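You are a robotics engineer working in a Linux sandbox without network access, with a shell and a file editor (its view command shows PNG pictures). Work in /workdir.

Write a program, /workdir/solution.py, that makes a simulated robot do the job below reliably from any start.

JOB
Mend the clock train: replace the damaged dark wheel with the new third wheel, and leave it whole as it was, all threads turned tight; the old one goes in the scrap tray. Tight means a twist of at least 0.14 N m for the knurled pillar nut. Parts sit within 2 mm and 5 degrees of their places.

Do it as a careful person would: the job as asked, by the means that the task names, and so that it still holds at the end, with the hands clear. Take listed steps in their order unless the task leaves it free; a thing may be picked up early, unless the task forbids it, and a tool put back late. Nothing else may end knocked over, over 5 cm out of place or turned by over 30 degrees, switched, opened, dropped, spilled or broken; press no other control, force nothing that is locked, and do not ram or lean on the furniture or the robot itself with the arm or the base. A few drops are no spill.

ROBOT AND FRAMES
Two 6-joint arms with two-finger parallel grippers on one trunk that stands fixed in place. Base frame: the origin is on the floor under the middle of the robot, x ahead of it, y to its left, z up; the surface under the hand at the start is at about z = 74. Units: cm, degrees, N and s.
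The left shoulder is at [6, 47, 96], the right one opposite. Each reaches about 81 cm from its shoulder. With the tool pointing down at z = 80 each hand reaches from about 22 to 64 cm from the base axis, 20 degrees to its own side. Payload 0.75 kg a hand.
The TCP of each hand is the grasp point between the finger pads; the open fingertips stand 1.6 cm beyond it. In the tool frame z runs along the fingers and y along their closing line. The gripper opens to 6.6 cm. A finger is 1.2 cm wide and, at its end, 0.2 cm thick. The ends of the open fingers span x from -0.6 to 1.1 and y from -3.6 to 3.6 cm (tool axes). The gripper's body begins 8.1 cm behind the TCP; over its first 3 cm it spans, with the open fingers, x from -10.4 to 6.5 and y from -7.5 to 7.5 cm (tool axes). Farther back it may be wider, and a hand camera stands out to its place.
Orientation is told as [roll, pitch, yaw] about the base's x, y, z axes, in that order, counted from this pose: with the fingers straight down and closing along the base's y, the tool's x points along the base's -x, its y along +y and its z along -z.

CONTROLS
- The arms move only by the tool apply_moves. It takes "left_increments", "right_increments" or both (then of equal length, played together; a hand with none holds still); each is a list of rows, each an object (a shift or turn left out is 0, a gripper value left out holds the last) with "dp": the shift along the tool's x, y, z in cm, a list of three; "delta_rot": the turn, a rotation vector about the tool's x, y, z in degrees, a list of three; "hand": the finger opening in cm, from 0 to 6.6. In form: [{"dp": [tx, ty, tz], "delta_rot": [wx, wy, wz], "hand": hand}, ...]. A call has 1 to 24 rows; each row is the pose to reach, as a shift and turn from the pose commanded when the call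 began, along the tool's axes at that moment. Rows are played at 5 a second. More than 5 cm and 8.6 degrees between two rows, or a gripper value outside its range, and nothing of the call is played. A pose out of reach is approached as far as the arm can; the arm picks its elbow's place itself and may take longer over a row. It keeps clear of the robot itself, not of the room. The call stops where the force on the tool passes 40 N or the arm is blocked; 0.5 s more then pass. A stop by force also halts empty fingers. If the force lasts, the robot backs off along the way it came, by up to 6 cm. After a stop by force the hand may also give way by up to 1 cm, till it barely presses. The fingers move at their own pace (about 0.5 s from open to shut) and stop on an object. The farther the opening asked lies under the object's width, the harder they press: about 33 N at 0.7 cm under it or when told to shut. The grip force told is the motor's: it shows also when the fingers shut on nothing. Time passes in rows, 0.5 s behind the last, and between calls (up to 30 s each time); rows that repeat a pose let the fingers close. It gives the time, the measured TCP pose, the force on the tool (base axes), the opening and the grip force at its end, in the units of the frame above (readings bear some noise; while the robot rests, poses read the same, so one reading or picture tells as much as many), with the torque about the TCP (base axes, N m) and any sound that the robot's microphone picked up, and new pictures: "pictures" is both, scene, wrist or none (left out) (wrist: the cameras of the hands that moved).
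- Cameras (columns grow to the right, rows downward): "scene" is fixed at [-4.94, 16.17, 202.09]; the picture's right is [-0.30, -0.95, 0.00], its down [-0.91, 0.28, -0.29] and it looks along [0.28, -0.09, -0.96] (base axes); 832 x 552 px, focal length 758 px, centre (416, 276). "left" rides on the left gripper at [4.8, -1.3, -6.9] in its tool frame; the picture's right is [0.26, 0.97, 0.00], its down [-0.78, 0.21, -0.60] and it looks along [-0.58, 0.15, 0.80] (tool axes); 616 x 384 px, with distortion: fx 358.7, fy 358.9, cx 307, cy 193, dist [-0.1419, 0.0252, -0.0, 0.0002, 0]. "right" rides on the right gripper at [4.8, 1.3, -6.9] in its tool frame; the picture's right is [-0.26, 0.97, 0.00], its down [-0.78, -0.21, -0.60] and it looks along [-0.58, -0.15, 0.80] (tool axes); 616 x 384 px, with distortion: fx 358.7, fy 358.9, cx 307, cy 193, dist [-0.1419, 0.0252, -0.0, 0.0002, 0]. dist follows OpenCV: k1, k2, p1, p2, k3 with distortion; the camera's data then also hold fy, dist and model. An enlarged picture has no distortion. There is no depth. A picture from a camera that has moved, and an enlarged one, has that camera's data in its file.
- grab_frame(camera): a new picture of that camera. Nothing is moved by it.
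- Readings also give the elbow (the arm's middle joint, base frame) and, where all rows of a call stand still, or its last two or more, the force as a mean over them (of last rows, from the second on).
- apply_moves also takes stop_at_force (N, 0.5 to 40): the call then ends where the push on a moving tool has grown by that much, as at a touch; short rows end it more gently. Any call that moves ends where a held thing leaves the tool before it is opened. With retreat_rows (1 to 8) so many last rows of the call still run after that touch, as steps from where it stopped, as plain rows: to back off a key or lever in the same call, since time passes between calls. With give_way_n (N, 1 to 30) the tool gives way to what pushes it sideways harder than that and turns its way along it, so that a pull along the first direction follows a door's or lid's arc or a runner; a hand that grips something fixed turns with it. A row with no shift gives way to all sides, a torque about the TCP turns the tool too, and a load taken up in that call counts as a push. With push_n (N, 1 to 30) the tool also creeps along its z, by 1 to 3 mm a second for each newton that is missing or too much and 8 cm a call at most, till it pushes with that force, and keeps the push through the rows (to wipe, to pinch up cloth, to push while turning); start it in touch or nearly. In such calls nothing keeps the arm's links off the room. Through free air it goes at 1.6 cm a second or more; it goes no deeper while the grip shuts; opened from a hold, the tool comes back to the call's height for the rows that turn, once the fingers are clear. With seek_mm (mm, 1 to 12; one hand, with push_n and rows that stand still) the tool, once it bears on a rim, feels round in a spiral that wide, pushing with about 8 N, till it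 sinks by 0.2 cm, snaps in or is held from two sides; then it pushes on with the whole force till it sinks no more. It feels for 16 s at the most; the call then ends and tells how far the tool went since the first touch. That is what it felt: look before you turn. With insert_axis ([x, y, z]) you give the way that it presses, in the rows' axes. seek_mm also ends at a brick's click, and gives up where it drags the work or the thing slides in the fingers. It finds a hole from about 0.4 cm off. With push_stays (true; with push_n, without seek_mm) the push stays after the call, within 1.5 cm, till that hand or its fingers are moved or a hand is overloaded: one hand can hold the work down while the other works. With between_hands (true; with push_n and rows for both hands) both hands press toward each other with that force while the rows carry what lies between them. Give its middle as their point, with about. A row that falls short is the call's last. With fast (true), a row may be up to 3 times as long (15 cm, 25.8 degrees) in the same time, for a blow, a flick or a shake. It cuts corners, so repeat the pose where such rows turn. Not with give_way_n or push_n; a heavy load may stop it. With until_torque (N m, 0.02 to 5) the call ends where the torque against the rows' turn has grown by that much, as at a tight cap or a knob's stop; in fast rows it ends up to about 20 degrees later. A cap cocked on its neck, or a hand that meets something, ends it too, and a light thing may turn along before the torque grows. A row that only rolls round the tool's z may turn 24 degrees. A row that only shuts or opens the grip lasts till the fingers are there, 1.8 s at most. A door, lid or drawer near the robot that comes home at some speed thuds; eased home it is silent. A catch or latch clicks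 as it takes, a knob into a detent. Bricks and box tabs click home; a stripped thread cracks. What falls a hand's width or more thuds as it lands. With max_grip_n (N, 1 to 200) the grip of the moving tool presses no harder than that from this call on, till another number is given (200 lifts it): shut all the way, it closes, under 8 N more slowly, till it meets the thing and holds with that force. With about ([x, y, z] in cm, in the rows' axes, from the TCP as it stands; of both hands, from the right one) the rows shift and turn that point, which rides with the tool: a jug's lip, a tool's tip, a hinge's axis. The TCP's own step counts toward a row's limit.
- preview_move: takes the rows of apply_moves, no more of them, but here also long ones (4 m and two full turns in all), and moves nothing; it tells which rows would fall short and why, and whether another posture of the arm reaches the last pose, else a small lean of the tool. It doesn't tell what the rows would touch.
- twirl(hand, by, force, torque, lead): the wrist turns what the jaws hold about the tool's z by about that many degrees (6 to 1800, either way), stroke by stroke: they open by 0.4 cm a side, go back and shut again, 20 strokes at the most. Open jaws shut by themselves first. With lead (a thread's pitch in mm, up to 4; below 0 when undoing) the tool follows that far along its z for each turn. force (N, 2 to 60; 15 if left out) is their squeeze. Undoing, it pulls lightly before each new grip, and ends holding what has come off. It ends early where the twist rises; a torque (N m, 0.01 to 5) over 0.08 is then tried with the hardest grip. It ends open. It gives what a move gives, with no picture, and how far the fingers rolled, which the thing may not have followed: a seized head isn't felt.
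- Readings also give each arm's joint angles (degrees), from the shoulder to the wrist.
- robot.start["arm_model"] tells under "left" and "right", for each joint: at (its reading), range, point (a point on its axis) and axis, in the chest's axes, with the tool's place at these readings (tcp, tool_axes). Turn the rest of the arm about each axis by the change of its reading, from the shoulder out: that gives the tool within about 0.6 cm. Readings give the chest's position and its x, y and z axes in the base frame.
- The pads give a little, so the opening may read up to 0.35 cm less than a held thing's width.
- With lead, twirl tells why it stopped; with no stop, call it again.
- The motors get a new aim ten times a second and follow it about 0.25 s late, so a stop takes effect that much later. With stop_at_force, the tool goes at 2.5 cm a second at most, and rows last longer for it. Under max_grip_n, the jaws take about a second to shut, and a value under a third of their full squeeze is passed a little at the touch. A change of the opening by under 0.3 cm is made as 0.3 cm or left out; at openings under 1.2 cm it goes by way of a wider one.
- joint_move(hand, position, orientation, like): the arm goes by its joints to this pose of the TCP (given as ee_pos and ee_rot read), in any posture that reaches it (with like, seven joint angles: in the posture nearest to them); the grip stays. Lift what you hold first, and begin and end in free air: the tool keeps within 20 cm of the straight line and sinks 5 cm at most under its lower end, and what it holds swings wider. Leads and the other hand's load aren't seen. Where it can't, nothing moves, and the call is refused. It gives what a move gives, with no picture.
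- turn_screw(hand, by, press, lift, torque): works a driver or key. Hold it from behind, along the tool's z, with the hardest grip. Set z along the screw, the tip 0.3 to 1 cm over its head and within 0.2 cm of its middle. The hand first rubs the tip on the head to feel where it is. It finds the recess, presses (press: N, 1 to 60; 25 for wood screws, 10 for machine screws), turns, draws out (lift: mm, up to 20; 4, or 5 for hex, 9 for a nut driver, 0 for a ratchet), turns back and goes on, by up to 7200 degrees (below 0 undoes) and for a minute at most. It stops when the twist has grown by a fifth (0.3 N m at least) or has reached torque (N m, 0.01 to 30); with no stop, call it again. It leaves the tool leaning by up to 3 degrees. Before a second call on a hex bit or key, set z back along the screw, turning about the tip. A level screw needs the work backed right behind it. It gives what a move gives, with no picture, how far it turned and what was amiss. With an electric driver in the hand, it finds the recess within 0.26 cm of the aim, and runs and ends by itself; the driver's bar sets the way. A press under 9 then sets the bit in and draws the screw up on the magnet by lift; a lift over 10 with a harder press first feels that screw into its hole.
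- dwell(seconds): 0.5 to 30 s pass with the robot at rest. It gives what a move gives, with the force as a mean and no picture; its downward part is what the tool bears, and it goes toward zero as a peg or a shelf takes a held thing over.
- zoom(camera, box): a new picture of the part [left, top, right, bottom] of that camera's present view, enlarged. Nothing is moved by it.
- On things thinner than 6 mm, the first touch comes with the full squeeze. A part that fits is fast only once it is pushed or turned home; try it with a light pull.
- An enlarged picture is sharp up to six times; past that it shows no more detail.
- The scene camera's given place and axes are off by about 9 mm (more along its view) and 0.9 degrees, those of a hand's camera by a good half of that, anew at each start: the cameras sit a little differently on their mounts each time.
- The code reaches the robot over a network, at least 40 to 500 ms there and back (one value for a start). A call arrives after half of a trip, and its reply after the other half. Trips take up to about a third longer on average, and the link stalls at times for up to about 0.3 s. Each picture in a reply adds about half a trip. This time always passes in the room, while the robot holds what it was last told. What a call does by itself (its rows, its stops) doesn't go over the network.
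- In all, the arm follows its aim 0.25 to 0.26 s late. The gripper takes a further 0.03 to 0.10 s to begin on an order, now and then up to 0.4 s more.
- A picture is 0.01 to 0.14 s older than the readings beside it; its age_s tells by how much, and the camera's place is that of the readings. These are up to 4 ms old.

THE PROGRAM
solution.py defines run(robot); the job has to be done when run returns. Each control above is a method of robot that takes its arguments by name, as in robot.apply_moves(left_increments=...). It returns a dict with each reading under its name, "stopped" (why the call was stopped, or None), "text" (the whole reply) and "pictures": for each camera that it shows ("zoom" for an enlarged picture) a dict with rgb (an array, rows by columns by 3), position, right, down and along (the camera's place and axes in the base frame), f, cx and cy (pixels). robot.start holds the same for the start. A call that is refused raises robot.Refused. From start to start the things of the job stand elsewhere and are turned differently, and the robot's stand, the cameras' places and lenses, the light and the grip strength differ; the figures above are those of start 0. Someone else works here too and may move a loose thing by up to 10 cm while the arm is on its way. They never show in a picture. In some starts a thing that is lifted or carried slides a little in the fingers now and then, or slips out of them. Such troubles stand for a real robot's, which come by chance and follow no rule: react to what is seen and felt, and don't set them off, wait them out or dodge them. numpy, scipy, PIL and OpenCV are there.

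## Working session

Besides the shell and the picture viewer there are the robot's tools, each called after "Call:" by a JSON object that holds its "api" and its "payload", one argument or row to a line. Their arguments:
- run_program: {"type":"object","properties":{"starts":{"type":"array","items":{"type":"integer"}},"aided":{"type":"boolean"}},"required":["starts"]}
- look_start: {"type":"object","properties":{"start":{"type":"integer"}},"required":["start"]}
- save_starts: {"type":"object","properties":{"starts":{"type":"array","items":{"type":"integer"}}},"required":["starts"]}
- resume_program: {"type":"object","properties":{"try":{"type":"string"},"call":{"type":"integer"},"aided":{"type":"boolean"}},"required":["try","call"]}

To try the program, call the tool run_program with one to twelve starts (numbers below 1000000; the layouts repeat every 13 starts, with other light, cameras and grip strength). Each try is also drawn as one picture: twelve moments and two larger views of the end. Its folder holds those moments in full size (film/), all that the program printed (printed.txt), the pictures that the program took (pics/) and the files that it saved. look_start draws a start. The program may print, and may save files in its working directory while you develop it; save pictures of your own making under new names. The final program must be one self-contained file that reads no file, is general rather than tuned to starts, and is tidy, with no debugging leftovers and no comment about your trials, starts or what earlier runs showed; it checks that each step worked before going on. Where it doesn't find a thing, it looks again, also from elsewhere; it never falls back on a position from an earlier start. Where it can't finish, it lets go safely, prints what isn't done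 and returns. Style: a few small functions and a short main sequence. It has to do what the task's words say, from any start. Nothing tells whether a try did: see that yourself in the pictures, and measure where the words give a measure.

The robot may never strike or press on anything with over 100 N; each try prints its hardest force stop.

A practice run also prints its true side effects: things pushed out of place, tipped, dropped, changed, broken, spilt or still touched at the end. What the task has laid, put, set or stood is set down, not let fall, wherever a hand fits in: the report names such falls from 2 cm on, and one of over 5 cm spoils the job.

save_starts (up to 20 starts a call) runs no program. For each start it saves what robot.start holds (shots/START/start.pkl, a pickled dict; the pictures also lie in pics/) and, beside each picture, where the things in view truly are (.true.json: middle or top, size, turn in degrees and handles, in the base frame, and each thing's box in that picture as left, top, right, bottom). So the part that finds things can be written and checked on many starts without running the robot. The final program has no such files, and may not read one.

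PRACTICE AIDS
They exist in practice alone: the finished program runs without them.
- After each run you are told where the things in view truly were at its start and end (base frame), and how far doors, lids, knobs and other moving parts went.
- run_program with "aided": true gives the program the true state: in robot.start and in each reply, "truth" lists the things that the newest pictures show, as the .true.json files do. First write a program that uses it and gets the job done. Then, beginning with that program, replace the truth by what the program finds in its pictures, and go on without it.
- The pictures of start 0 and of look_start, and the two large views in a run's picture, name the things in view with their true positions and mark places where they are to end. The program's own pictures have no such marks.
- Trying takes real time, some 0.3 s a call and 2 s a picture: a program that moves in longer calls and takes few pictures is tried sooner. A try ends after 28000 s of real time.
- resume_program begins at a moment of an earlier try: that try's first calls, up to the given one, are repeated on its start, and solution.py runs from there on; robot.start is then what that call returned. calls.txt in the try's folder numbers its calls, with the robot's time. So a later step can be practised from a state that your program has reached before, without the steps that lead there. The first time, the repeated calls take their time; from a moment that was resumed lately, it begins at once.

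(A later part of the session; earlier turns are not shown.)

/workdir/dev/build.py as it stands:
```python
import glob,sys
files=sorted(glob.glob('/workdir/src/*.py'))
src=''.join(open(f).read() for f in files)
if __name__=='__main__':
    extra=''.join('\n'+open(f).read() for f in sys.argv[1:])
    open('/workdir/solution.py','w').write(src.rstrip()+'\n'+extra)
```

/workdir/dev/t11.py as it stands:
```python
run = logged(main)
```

Call:
{"api": "save_starts", "payload": {
  "starts": [176,177,178,179,180,181,182,183,184,185,186,187]
}}

```text
shots/176: start.pkl, pics/000_scene.true.json, pics/000_right.true.json, pics/000_left.true.json
shots/177: start.pkl, pics/000_scene.true.json, pics/000_right.true.json, pics/000_left.true.json
shots/178: start.pkl, pics/000_scene.true.json, pics/000_right.true.json, pics/000_left.true.json
shots/179: start.pkl, pics/000_scene.true.json, pics/000_right.true.json, pics/000_left.true.json
shots/180: start.pkl, pics/000_scene.true.json, pics/000_right.true.json, pics/000_left.true.json
shots/181: start.pkl, pics/000_scene.true.json, pics/000_right.true.json, pics/000_left.true.json
shots/182: start.pkl, pics/000_scene.true.json, pics/000_right.true.json, pics/000_left.true.json
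shots/183: start.pkl, pics/000_scene.true.json, pics/000_right.true.json, pics/000_left.true.json
shots/184: start.pkl, pics/000_scene.true.json, pics/000_right.true.json, pics/000_left.true.json
shots/185: start.pkl, pics/000_scene.true.json, pics/000_right.true.json, pics/000_left.true.json
shots/186: start.pkl, pics/000_scene.true.json, pics/000_right.true.json, pics/000_left.true.json
shots/187: start.pkl, pics/000_scene.true.json, pics/000_right.true.json, pics/000_left.true.json
```

```bash
cd /workdir && ls && wc -l src/*.py solution.py && cat dev/t20.py
```

```text
dev
keep
pics
runs
shots
solution.py
src
src_old
start0
   110 src/10_geom.py
   318 src/20_vision.py
   120 src/30_shapes.py
   355 src/40_hand.py
   358 src/50_bench.py
   230 src/60_workshop.py
   177 src/70_plan.py
   445 src/80_steps.py
   115 src/90_main.py
  2468 solution.py
  4696 total
# forced slips
import glob, random
SL = dict(due=None, part=None, left={}, n=0, rng=random.Random(1))
apply0 = Count.__getattr__
def getattr2(s, k):
    g = apply0(s, k)
    if k != 'apply_moves': return g
    def moves(**kw):
        side = 'left' if 'left_increments' in kw else 'right'; rows = kw[side + '_increments']; w = SL.get('w')
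        h = w and [h for h in w.hands if h.side == side][0]
        if not h or h.part is None: SL['part'] = None; return g(**kw)
        if SL['part'] is not h.part:
            SL['part'] = h.part; SL['due'] = None
            if SL['left'].get(h.part.name, 0) > 0: SL['due'] = s.last['time'] + min(.4 + SL['rng'].expovariate(1 / 3), 9)
        if SL['due'] is None or 'push_n' in kw or 'hand' in rows[0]: return g(**kw)
        i = max(0, int((SL['due'] - s.last['time']) / .2))
        if i >= len(rows): return g(**kw)
        SL['due'] = None; SL['left'][h.part.name] -= 1; SL['n'] += 1
        rows = [dict(r, **({'hand': h.part.width + 1.} if j >= i else {})) for j, r in enumerate((rows + rows[-1:])[:min(24, i + 2)])]
        g(**{**kw, side + '_increments': rows}); r = dict(g(**{side + '_increments': [{'hand': 0.}] * 2})); r['stopped'] = 'forced slip'
        h.take(r); SL['at'] = carry(inverse(w.movement.pose), h.part.middle(h.pose @ h.hold)); SL['fresh'] = True
        return r
    return moves
Count.__getattr__ = getattr2
@wrapm(globals(), 'find_again')
def _(f, w, part):
    w.overview(); T = tr(w.robot, *short(part)); Mi = inverse(w.movement.pose) @ w.robot.W
    print('DROP', part.name, 'from', SL.get('at') if SL.pop('fresh', 0) else 'natural', 'truth', [(np.round(carry(Mi, t[:3]), 1).tolist(), t[4]) for t in T], 'base', [np.round(t[:2]).tolist() for t in T])
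    print('   wheels', [(t['name'][:3], t['tilt']) for t in w.robot.truth if ('wheel' in t['name'] or 'barrel' in t['name']) and t.get('tilt')])
    checkpoint(w.robot, 'drop%d' % SL['n'], w); f(w, part); print('   found', part.fitted, carry(inverse(w.movement.pose), part.middle(part.pose)), 'tilt %.0f' % angle(part.pose[:3, 2], UP))
def number(robot):
    for p in glob.glob('/workdir/shots/1??/start.pkl'):
        st = pickle.load(open(p, 'rb'))
        if np.allclose(st['left_ee_pos'], robot.start['left_ee_pos'], atol=.05) and np.allclose(st['right_ee_pos'], robot.start['right_ee_pos'], atol=.05): return int(p.split('/')[-2])
    return int(robot.start['left_ee_pos'][0] * 100)

EV = dict(kind=None, done=False)
@wrapm(globals(), 'find_holes')
def _(f, w, h, seat):
    if EV['done'] or h.part.name != EV['kind']: return f(w, h, seat)
    EV['done'] = True; print('FORCED miss', h.part.name)
    peck(w, h, shifted(seat, w.movement.pose[:3, 1] * EV['side'] * .5 + w.movement.pose[:3, 0] * .15)); return True
@wrapm(globals(), 'attempt')
def _(f, w, step, part):
    SL['w'] = w; f(w, step, part)
    if EV['done']: return
    if EV['kind'] == 'centre' and step is fit: EV['done'] = w.parts[6].doubtful = True; print('FORCED centre')
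    if EV['kind'] == 'flip' and step is take_out and part is w.parts[2]:
        EV['done'] = part.astray = True; print('FORCED flip'); f(w, turn_over, part)
def test(robot):
    n = number(robot); SL['rng'].seed(n); EV['side'] = 1 if n % 12 < 6 else -1
    EV['kind'] = KINDS[n % 6]; print('FOCUS', n, EV['kind'])
    if EV['kind'] == 'wheel slips': SL['left'] = {'damaged wheel': 1, 'new wheel': 1}
    if EV['kind'] == 'other slips': SL['left'] = {'train bridge': 1, 'second pillar nut': 1}
    main(robot)
KINDS = ['new wheel', 'escape wheel', 'centre', 'flip', 'wheel slips', 'other slips']
run = logged(test)
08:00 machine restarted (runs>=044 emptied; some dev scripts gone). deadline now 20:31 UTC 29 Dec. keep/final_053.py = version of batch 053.
batch 053 (unaided 200-211): 9/12; fails 205 (new wheel left tilted at 43,-6 though 'fitted'; escape out of reach), 208 (2nd nut at 20.5,-10.8), 211 (dark wheel slipped -> floor)
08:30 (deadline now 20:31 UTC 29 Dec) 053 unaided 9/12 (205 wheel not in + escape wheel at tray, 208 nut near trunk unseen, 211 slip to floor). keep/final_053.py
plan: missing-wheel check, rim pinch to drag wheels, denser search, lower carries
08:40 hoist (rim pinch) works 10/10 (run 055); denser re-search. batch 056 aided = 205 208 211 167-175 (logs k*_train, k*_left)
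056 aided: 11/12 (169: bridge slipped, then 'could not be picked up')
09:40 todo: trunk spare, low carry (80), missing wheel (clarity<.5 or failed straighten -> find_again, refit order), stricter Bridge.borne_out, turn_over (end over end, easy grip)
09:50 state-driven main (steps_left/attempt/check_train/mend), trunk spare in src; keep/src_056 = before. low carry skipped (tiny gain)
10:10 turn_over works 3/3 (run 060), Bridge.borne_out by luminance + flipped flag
```

```bash
cd /workdir && cat src/80_steps.py src/90_main.py
```

```text
# ---------------------------------------------------------------- taking and laying down

def find_near(shop, hand, part, hover):
    """The pose of a loose part as a hand sees it from behind its pose over it, else from around that; or None."""
    place, gap, relief = part.middle(part.pose), part.opening + 2.5, shop.relief(part)
    back = shifted(hover, hover[:3, 2] * [-1, -1, 0] * part.step_back)
    around = [swung(hover @ frame(position=(x, 0, -3)), place, UP * yaw) for x, yaw in ((0, 25), (0, -25), (3, 0))]
    around = [pose for pose in around if relief.allows(hand, pose, gap)]
    for pose in [back if relief.allows(hand, back, gap) else hover] + around:
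        shop.travel(hand, pose, gap)
        seen = shop.spot(hand.unhidden(shop.look(hand)), part, place, 4)
        if seen is not None:
            return seen
    return None


def approach(shop, hand, part, grasp):
    """Brings the open fingers over a part and looks; gives the grasp as it then is, or None to plan anew."""
    planned = part.pose @ grasp
    hover = shifted(planned, UP * HOVER)
    if part.fitted or part.lodged:
        shop.come_over(hand, part, hover, part.opening)
        shop.look(hand)
        return grasp
    seen = find_near(shop, hand, part, hover)
    part.pose = shop.search(part) if seen is None else seen
    grasp = min((spun(spin) @ grasp for spin in part.spins),
                key=lambda each: np.abs(difference(part.pose @ each, planned)).sum())
    miss = difference(part.pose @ grasp, planned)
    near = seen is not None and np.linalg.norm(miss[:3]) < 3 and np.linalg.norm(miss[3:]) < 20
    return grasp if near and shop.relief(part, -.25).workable(hand, part.pose @ grasp, part, HOVER) else None


def close_on(hand, part, grasp):
    """Lowers the fingers round a part and shuts them; tells whether they have it."""
    goal = shifted(part.pose @ grasp, -UP * part.dig * part.fitted)
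    hand.line(shifted(goal, UP * 2.5), speed=2, gap=part.opening)
    hand.line(goal, speed=1, free=False)
    hand.settle(goal, across=.12, height=.1, tries=3)
    if part.dig and not part.fitted:
        hand.line(shifted(goal, -UP * part.dig), speed=.2, free=False)
    hand.grip(0)
    if not -.32 < hand.gap - part.width < (.55 if part.lodged else .18):
        hand.grip(part.opening)
        hand.line(shifted(goal, UP * HOVER))
        if part.fitted or part.lodged:
            raise Failed(f'the fingers missed the {part.name}')
        return False
    hand.seize(part, grasp)
    return True


def take(shop, hand, part, grasp):
    """Lifts a part just clear of its place; tells whether the hand has it."""
    grasp = approach(shop, hand, part, grasp)
    if grasp is None or not close_on(hand, part, grasp):
        return False
    if part.fitted and isinstance(part, Nut):
        unscrew(shop, hand, part)
    else:
        hand.line(shifted(hand.pose, UP * 1.5), speed=.5)
    if part.fitted and isinstance(part, Wheel):
        shop.lift(hand, part.lift - 1.5)
    part.fitted = part.lodged = part.doubtful = False
    return True


def sink(hand, goal, heights, push=3.):
    """Goes down toward a pose, height by height, till the tool bears on something; tells whether it did."""
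    hand.line(shifted(goal, UP * heights[0]), speed=1, free=False)
    unloaded = hand.force[2]
    for height in heights[1:]:
        hand.line(shifted(goal, UP * height), speed=.3, free=False)
        if hand.force[2] - unloaded > push:
            return True
    return False


def let_go(shop, hand, part, pose, *gaps):
    """Opens the fingers, gap by gap, so that a part that starts to roll comes to rest between them; then lifts them."""
    part.pose, hand.part = pose, None
    hand.relax()
    for gap in gaps:
        hand.play([hand.aim] * 4, gap)
    shop.lift(hand, HOVER)


def place_is_free(shop, view, part, pose):
    """Whether a view shows the tray, or bare mat, where a part is to lie."""
    tray = shop.tray
    if tray.holds(part.middle(pose)):
        return refine(shop.masked(view, tray), tray.shape, tray.pose, tray.pose, [.3] * 3 + [1] * 3).support > .75
    return view.share(part.outline(pose), 'mat') > .85


def lay(shop, hand, holds):
    """Sets the held part down on the mat, for one of the holds to take it again; without any, in the tray."""
    part = hand.part
    for last_try in (False, False, True):
        pose, grasp = last_move(shop, hand, holds)
        shop.travel(hand, shifted(pose @ grasp, UP * HOVER))
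        if place_is_free(shop, hand.unhidden(shop.look(hand)), part, pose) or last_try:
            break
        shop.review([shop.tray] + shop.loose_parts())
    sink(hand, pose @ grasp, np.r_[.7, .15:-.9:-.25])
    let_go(shop, hand, part, shop.grounded(part, pose, UP), part.width + .6, max(part.opening, 3))
    seen = shop.spot(hand.unhidden(shop.look(hand)), part, part.middle(part.pose), 4)
    part.pose = part.pose if seen is None else seen


def slide(hand, touch, way):
    """Presses the shut fingertips on a part's top, and draws it along the table."""
    if sink(hand, touch, np.r_[1.2:-1.3:-.25], 4):
        pressing = hand.aim - hand.lag.mean(0)
        path = hand.straight(hand.pose_at(pressing), shifted(hand.pose_at(pressing), way), pressing) or []
        hand.follow([pressing] + path, speed=.4, free=False)


def hoist(hand, wheel, touch, way):
    """Pinches the top of a lying wheel's rim, lifts it aside, sets it on the rim and lets it tip back."""
    way = way + (carry(wheel.pose, UP * DISCS[wheel.key][1]) - carry(touch, FINGERTIP)) * [2, 2, 0]
    hand.line(touch, speed=.4, free=False)
    hand.grip(0)
    for shift in (0, way):
        hand.line(shifted(touch, shift + UP * (wheel.drag_lift + .5)), speed=1)
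    sink(hand, shifted(touch, way), np.r_[1.2:-.6:-.25])
    hand.relax()
    for gap in (1.2, 3):
        hand.play([hand.aim] * 4, gap)


def drag(shop, part, hand, touch, way):
    """Draws a part away with the fingertips, if it still lies where it did, and looks where it has got to."""
    place, seen = part.middle(part.pose), find_near(shop, hand, part, shifted(touch, UP * HOVER))
    part.pose = shop.search(part) if seen is None else seen
    if np.linalg.norm(part.middle(part.pose) - place) > 2:
        return
    touch = min(part.touches(), key=lambda each: np.abs(difference(each, touch)).sum())
    shop.travel(hand, shifted(touch, UP * HOVER), part.drag_gap)
    hand.line(shifted(touch, UP * 1.5), speed=1.5)
    hand.settle(shifted(touch, UP * 1.2), across=.12)
    if isinstance(part, Wheel):
        hoist(hand, part, touch, way)
    else:
        slide(hand, touch, way)
    part.pose = shifted(part.pose, carry(hand.pose - touch, FINGERTIP) * [1, 1, 0])
    shop.lift(hand, HOVER)
    shop.review([part])


def make_room(shop, part):
    """Draws a part that lies too tight to be gripped into the open, or else moves the nearest nut out of its way."""
    move = None if part.lodged else drag_move(shop, part)
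    if move:
        return drag(shop, part, *move)
    outline = part.outline(part.pose)
    nuts = [(np.linalg.norm(outline - nut.middle(nut.pose), axis=1).min(), nut) for nut in shop.loose_parts()
            if isinstance(nut, Nut) and not isinstance(part, Nut)]
    distance, nut = min(nuts, key=lambda each: each[0], default=(np.inf, None))
    if distance > 6:
        raise Failed(f'the {part.name} lies out of reach')
    return bring(shop, nut, fitting_holds(shop, nut))


def straighten(shop, wheel):
    """Takes a wheel that leans in its hole by the top, and sets it upright."""
    holds = [(0, hand, lean, 5.1) for hand in shop.hands for lean in (0, 15, 30)]
    hold, grasp = next(grasps(shop.relief(wheel), wheel, wheel.pose, holds, wheel.spins), (None, None))
    if hold and close_on(hold[1], wheel, approach(shop, hold[1], wheel, grasp)):
        hold[1].line(wheel.seat @ inverse(hold[1].hold), speed=.3, free=False)
        let_go(shop, hold[1], wheel, wheel.seat, wheel.opening)


def bring(shop, part, next_holds):
    """Lays a part on the mat so that one of the next holds can take it; without any, in the tray."""
    for _ in range(6):
        move = first_move(shop, part, (fitting_holds if part.fitted else all_holds)(shop, part), next_holds)
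        if move is None and part.fitted:
            raise Failed(f'there is no place to lay the {part.name}')
        if move is None:
            make_room(shop, part)
        elif take(shop, move[0], part, move[1]):
            hand, grasp, pose = move
            shop.travel(hand, shifted(pose @ grasp, UP * HOVER))
            hand.gauge(shop.look(hand))
            return lay(shop, hand, next_holds)
    raise Failed(f'the {part.name} could not be picked up')


def turn_over(shop, bridge):
    """Lifts the bridge by one end, so loosely that it swings down; sets it on its other end and lays it over."""
    holds = [(0, hand, 0, end) for hand in shop.hands for end in (-6.5, 6.5)]
    hand, first, last = turning_move(shop, bridge, holds) or (None,) * 3
    if hand is None:
        return bring(shop, bridge, holds)
    shop.travel(hand, shifted(bridge.pose @ first, UP * HOVER), bridge.opening)
    shop.look(hand)
    if close_on(hand, bridge, first):
        top, *arc, end = tipping_arc(bridge, last)
        hand.grip(hand.gap - .1)
        shop.lift(hand, 17)
        hand.hold = swung(hand.hold, FINGERTIP, (0, -90 * np.sign(hand.hold[0, 3]), 0))
        shop.travel(hand, shifted(top, UP * 2))
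        hand.hold = inverse(last)
        path = [hand.joints_for(pose, hand.joints) for pose in (top, *arc)]
        hand.follow(path, speed=1, free=False, gap=bridge.width - .3)
        sink(hand, end, np.r_[.7, .15:-.9:-.25])
        let_go(shop, hand, bridge, bridge.pose, bridge.opening)
    return shop.review([bridge])


def fetch(shop, part):
    """Takes a loose part in a hold in which it can be fitted, if need be after laying it elsewhere; gives the hand."""
    holds = fitting_holds(shop, part)
    for _ in range(7):
        options = (option for spare in SPARES[1:]
                   for option in grasps(shop.relief(part, spare), part, part.pose, holds, part.spins))
        hold, grasp = next(options, (None, None))
        if hold is None:
            bring(shop, part, holds)
        elif take(shop, hold[1], part, grasp):
            shop.lift(hold[1], HOVER - 1.5)
            hold[1].gauge(shop.look(hold[1]))
            return hold[1]
    raise Failed(f'the {part.name} could not be picked up')


# ---------------------------------------------------------------- fitting

PECKS = [(0, 0), (0, 0), (.12, 0), (-.12, 0), (0, .12), (0, -.12), (.22, .1), (-.22, -.1), (.22, -.1), (-.22, .1)]


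def line_up(shop, hand, seat, across):
    """Brings the held part just over a seat, after a last look; gives the tool's pose with the part on it."""
    part = hand.part
    hand.line(shifted(seat, UP * (part.entry + .7)) @ inverse(hand.hold), speed=1.5)
    hand.gauge(shop.look(hand))
    goal = seat @ inverse(hand.hold)
    hand.settle(shifted(goal, UP * (part.entry + .45)), hand.hold[:3, 3], across, height=.2, twist=part.twist)
    return goal


def peck(shop, hand, seat):
    """Sinks the held part toward a seat; gives how high over the seat it comes to bear."""
    sink(hand, line_up(shop, hand, seat, .05), np.arange(hand.part.entry + .2, -.25, -.22), 4)
    return (hand.pose @ hand.hold - seat)[2, 3]


def find_holes(shop, hand, seat):
    """Lowers the held wheel or bridge, here and there, till it goes in; tells whether it did.

    The camera tells little of how far off the part is. The first touch beside the hole makes up for that.
    """
    part = hand.part
    ways = np.array([heading(yaw_of(hand.pose) + quarter) for quarter in (0, 90)])
    for count, offset in enumerate(PECKS):
        rise = peck(shop, hand, shifted(seat, offset @ ways))
        if rise < .3:
            return True
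        if count == 0 and abs(rise - part.entry) < .35:
            sight_line = hand.pose[:3, :3] @ (hand.hold - hand.mount)[:3, 3]
            seat = shifted(seat, sight_line * (rise - part.entry) / sight_line[2])
        hand.line(shifted(hand.pose, UP * (part.entry + .5 - rise)), speed=.5, free=False)
    return False


def find_stud(shop, hand, seat):
    """Feels the held nut onto its stud; tells whether it seems to sit there. The arm yields outward as it presses."""
    nut, inward = hand.part, unit((hand.chain.shoulder - seat[:3, 3]) * [1, 1, 0])
    goal = line_up(shop, hand, shifted(seat, .15 * inward), .08)
    hand.line(shifted(goal, UP * (nut.entry + .1)), speed=.3, free=False)
    hand.play([hand.aim] * 2, push_n=5, seek_mm=4, insert_axis=(-hand.reading[2, :3]).tolist())
    miss = (hand.pose @ hand.hold - seat)[:3, 3]
    return np.linalg.norm(miss[:2]) < .55 and -.35 < miss[2] < nut.entry


def insert(shop, hand):
    """Lowers the held part till it is in its hole or on its studs, and keeps hold of it; tells whether it went in."""
    part = hand.part
    goal = next(seat_poses(shop.relief(part, -.25), hand, part, hand.hold), (None, None))[1]
    if goal is None:
        return False
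    seat, aside = goal @ hand.hold, part.sidestep * shop.movement.pose[:3, 0]
    shop.come_over(hand, part, shifted(goal, aside + UP * part.lift))
    hand.gauge(shop.look(hand))
    hand.line(shifted(seat, aside + UP * (part.entry + 1.2)) @ inverse(hand.hold), speed=1.5)
    if (find_stud if isinstance(part, Nut) else find_holes)(shop, hand, seat):
        return True
    shop.lift(hand, part.lift - (hand.pose @ hand.hold - seat)[2, 3])
    return False


def put_in(shop, hand, part):
    """Brings the held part onto its seat, a nut by turning it down tight; tells whether that worked."""
    if isinstance(part, Nut):
        return any(insert(shop, hand) and screw_on(shop, hand, part) for _ in range(2))
    return insert(shop, hand)


def fit(shop, part):
    """Fetches a loose part and puts it in its place; if it does not go in, lays it down again."""
    hand = fetch(shop, part)
    if not part.flipped and put_in(shop, hand, part):
        let_go(shop, hand, part, part.seat, part.opening)
        part.fitted = True
    else:
        lay(shop, hand, fitting_holds(shop, part))


# ---------------------------------------------------------------- threads

class Wrench:
    """A hand that turns a nut on its stud, stroke by stroke."""
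    EASY_GRIP = 1.7

    def __init__(self, shop, hand, nut):
        self.shop, self.hand, self.nut, self.misses = shop, hand, nut, 0
        self.lean = min(nut.leans, key=lambda lean: abs(lean - angle(hand.pose[:3, 2], -UP)))
        self.ends = sweep(shop.relief(nut), hand, nut, self.lean)
        hand.part, nut.fitted, nut.undone = None, True, np.clip(nut.undone, 0, nut.TURNS)

    @property
    def spin(self):
        return self.ends[0] + (yaw_of(inverse(self.nut.seat) @ self.hand.pose) - self.ends[0] + 15) % 360 - 15

    def pose(self, spin):
        return self.nut.seated @ self.nut.grasp(spin, self.lean)

    def offset(self):
        """How far the pads are off their place on the nut, in the tool's frame."""
        return carry(inverse(self.pose(self.spin)) @ self.hand.pose, FINGERTIP) - FINGERTIP

    def grips(self):
        return abs(self.hand.gap - self.nut.width) < .4

    def swing(self, start, by, climb, gap, pace=None, **options):
        """Sets the fingers to a gap, then turns a pose round the stud as it climbs; tells whether it got there."""
        hand, path = self.hand, [self.hand.joints]
        for share in np.linspace(0, 1, int(abs(by) / (pace or (12 if self.lean else 23))) + 2)[1:]:
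            pose = shifted(swung(start, self.nut.seat[:3, 3], UP * by * share), UP * climb * share)
            path.append(hand.joints_for(pose, path[-1]))
            if path[-1] is None:
                raise Failed(f'the {self.nut.name} is out of reach')
        aims = hand.aims_along(path, 1.5)
        return hand.play([hand.aim] + aims + aims[-1:], gap, fast=True, **options)

    def set_on(self, spin):
        self.hand.settle(self.pose(spin), across=.2, height=.2, twist=3, tries=4)
        if np.linalg.norm(self.offset()) > .45:
            self.start_over()

    def start_over(self):
        """Lifts the fingers clear of a nut that they have missed, looks, and lowers them round it again."""
        self.misses += 1
        if self.misses > 2:
            raise Lost(f'the fingers get no hold on the {self.nut.name}')
        hand, spin = self.hand, np.clip(self.spin, *self.ends)
        hand.line(shifted(hand.pose, UP * 2), speed=1, free=False)
        hand.line(shifted(self.pose(spin), UP * 2.2), speed=1, free=False, gap=self.nut.opening)
        self.shop.look(hand)
        hand.line(self.pose(spin), speed=1, free=False)
        self.set_on(spin)

    def go_back(self, spin):
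        """Swings the open fingers to a spin."""
        self.swing(self.pose(self.spin), spin - self.spin, 0, self.nut.opening)
        self.set_on(spin)

    def stroke(self, spin, gap=0, press=0., **options):
        """Grips the nut and turns it to a spin, following its thread; tells whether it got there.

        The pads may roll off a nut that resists. They are then set round it again.
        """
        hand, nut, first = self.hand, self.nut, self.spin
        start = shifted(self.pose(first) @ frame(position=self.offset() * [1, 0, 1]), -UP * press)
        done = self.swing(start, spin - first, (spin - first) / 360 * nut.PITCH, gap, **options)
        if not self.grips():
            self.start_over()
            return False
        self.misses, nut.undone = 0, nut.undone + (self.spin - first) / 360
        hand.feel(FINGERTIP, nut.middle(nut.seated))
        return done

    def comes_off(self):
        """Pulls at the nut, if it is gripped. If that lifts it off its stud, it is in the hand from then on."""
        hand, nut, start = self.hand, self.nut, self.hand.pose
        for pull in (.8, 1.4, 2) if self.grips() else ():
            hand.line(shifted(start, UP * pull), speed=.7, free=False)
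            risen = carry(hand.pose - start, FINGERTIP)[2]
            if not self.grips():
                self.start_over()
                return False
            if hand.force[2] < -9:
                break
            if risen > .5:
                nut.fitted, nut.undone, nut.pose = False, nut.TURNS, shifted(nut.seated, UP * risen)
                hand.seize(nut, nut.grasp(self.spin, self.lean))
                return True
        hand.line(start, free=False)
        return False

    def run_down(self):
        """Turns the nut down with an easy grip till it meets the bridge."""
        for _ in range(int(10 * 360 / np.ptp(self.ends))):
            self.go_back(self.ends[1])
            free = self.stroke(self.ends[0], self.EASY_GRIP, until_torque=.1)
            if self.nut.undone < (-1.5 if free else .5):
                return

    def tighten(self, twist):
        """Turns on slowly with the full grip; tells whether the twist came up so far before the pads slipped."""
        self.go_back(min(self.spin + 40, self.ends[1]))
        return not self.stroke(self.spin - 40, pace=2.5, until_torque=twist) and self.grips()


def unscrew(shop, hand, nut):
    """Undoes the gripped nut till a pull lifts it off its stud, and keeps hold of it."""
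    wrench = Wrench(shop, hand, nut)
    hand.feel(FINGERTIP, nut.middle(nut.seated))
    if wrench.ends[1] - wrench.spin > 120:
        wrench.stroke(wrench.spin + 80)
    for _ in range(int(13 * 360 / np.ptp(wrench.ends))):
        wrench.stroke(wrench.ends[1])
        if nut.undone > nut.TURNS - .1 and wrench.comes_off():
            return
        wrench.go_back(wrench.ends[0])
    raise Failed(f'the {nut.name} does not come off')


def screw_on(shop, hand, nut):
    """Turns the nut, which rests on its stud, down and tight. If its thread does not take, it stays in the hand."""
    wrench = Wrench(shop, hand, nut)
    if wrench.spin - wrench.ends[0] < 100:
        wrench.stroke(min(wrench.spin + 40, wrench.ends[1]), press=.2)
    wrench.stroke(wrench.ends[0], press=.2)
    if wrench.comes_off():
        return False
    for twist in [np.clip(.009 * hand.squeeze, .17, .24)] + [.15] * 4:
        wrench.run_down()
        if wrench.tighten(twist):
            return True
    print(f'The {nut.name} is turned as far as the pads hold, but its twist is not confirmed.')
    return True


# ---------------------------------------------------------------- the job

def list_parts(shop):
    """Lists the movement's parts from the top down, and looks for the new wheel."""
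    movement = shop.movement
    new = Wheel('new wheel', 'third', movement)
    shop.parts = [Nut('first pillar nut', PILLARS[0], movement, (PILLARS[0], 0, NUT_SEAT)),
                  Nut('second pillar nut', PILLARS[1], movement, (PILLARS[1], 0, NUT_SEAT)),
                  Bridge('train bridge', 'bridge', movement, (0, 0, BRIDGE_SEAT)),
                  Wheel('escape wheel', 'escape', movement), Wheel('damaged wheel', 'third', movement, worn=True),
                  new, Wheel('centre wheel', 'centre', movement)]
    new.fitted, new.pose = False, None
    new.pose = shop.search(new)


def take_out(shop, part):
    bring(shop, part, fitting_holds(shop, part))


def scrap(shop, part):
    """Lays a part in the tray and looks whether it is there."""
    bring(shop, part, [])
    shop.review([shop.tray, part])
    part.doubtful = not shop.tray.holds(part.middle(part.pose))


def steps_left(parts):
    """What remains to be done: all that lies over the lowest part that is amiss comes out, and is fitted anew."""
    amiss = [rank for rank, part in enumerate(parts) if part.doubtful or not (part.fitted or part.worn)]
    upper = parts[:max(amiss, default=-1) + 1]
    out = [part for part in upper if part.lodged]
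    out += [part for part in upper[:-1] if (part.fitted or part.doubtful) and not part.lodged]
    steps = [(turn_over, part) for part in upper if part.flipped]
    steps += [(scrap if part.worn else take_out, part) for part in out]
    return steps + [(fit, part) for part in upper[::-1] if not part.worn]


def free_hand(shop):
    """Lets the hand that is at work lay down what it holds, or open and lift clear."""
    hand = shop.busy
    if hand and not hand.part and hand.gap < 3:
        hand.grip(max(hand.gap + 1, 2))
    if hand:
        hand.line(shop.raised(hand, hand.pose, 86), speed=1.5, free=False)
    if hand and hand.part:
        lay(shop, hand, all_holds(shop, hand.part))


def find_again(shop, part):
    """Looks for what a stray part may have hit, then for the part. If it lies nowhere, it may be on its seat."""
    part.fitted, part.lodged, part.astray, part.doubtful = False, False, True, True
    shop.review([other for other in shop.loose_parts() if other is not part])
    try:
        part.pose = shop.search(part)
    except Failed:
        seen = shop.search_movement(part) if isinstance(part, Wheel) else None
        part.fitted, part.lodged, part.pose = (True, False, part.seated) if seen is None else (False, True, seen)


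def attempt(shop, step, part):
    """Does a step; where that fails, frees the hand and finds the part again."""
    try:
        step(shop, part)
    except Failed as trouble:
        print(f'Trying again: {trouble}.')
        with contextlib.suppress(Lost):
            free_hand(shop)
        if isinstance(trouble, Lost) or part.doubtful or not part.fitted:
            find_again(shop, part)
        part.doubtful = True


def check_train(shop):
    """While the bridge is off, seeks the wheels that are gone from the movement and straightens those that lean."""
    for _ in range(6) if all(isinstance(part, Wheel) for part in shop.parts if part.fitted) else ():
        view = shop.close_up(shop.overview(), carry(shop.movement.pose, UP * BRIDGE_SEAT))
        seen = [(wheel, *wheel.standing_pose([view])) for wheel in shop.parts if wheel.fitted]
        gone = [wheel for wheel, _, clarity in seen if clarity < .6 and not wheel.doubtful]
        leaning = [(wheel, pose) for wheel, pose, clarity in seen if clarity > .6 and angle(pose[:3, 2], UP) > 3.5]
        if gone:
            find_again(shop, gone[0])
        elif leaning:
            wheel, wheel.pose = min(leaning, key=lambda each: each[1][2, 2])
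            attempt(shop, straighten, wheel)
            wheel.pose = wheel.seat if wheel.fitted else wheel.pose
        else:
            return


def mend(shop):
    """Does step after step, as the state of the parts demands."""
    tried = []
    while steps := steps_left(shop.parts):
        tried.append(steps[0])
        if tried.count(steps[0]) > 8:
            raise Failed('a step fails again and again')
        attempt(shop, *steps[0])
        check_train(shop)


def run(robot):
    shop = Workshop(robot)
    try:
        shop.survey()
        list_parts(shop)
        mend(shop)
        shop.park()
    except (Failed, robot.Refused) as trouble:
        undone = [f'{step.__name__.replace("_", " ")} the {part.name}' for step, part in steps_left(shop.parts)]
        print(f'Stopped: {trouble}. Not done: {", ".join(undone) or ("park the hand" if shop.parts else "all")}.')
        with contextlib.suppress(Failed, robot.Refused):
            free_hand(shop)
            shop.park()
```

```bash
cd /workdir && python3 dev/build.py dev/t_common.py dev/t11.py dev/t20.py && rm -rf keep/src_061 && cp -r src keep/src_061
```

```text
(no output)
```

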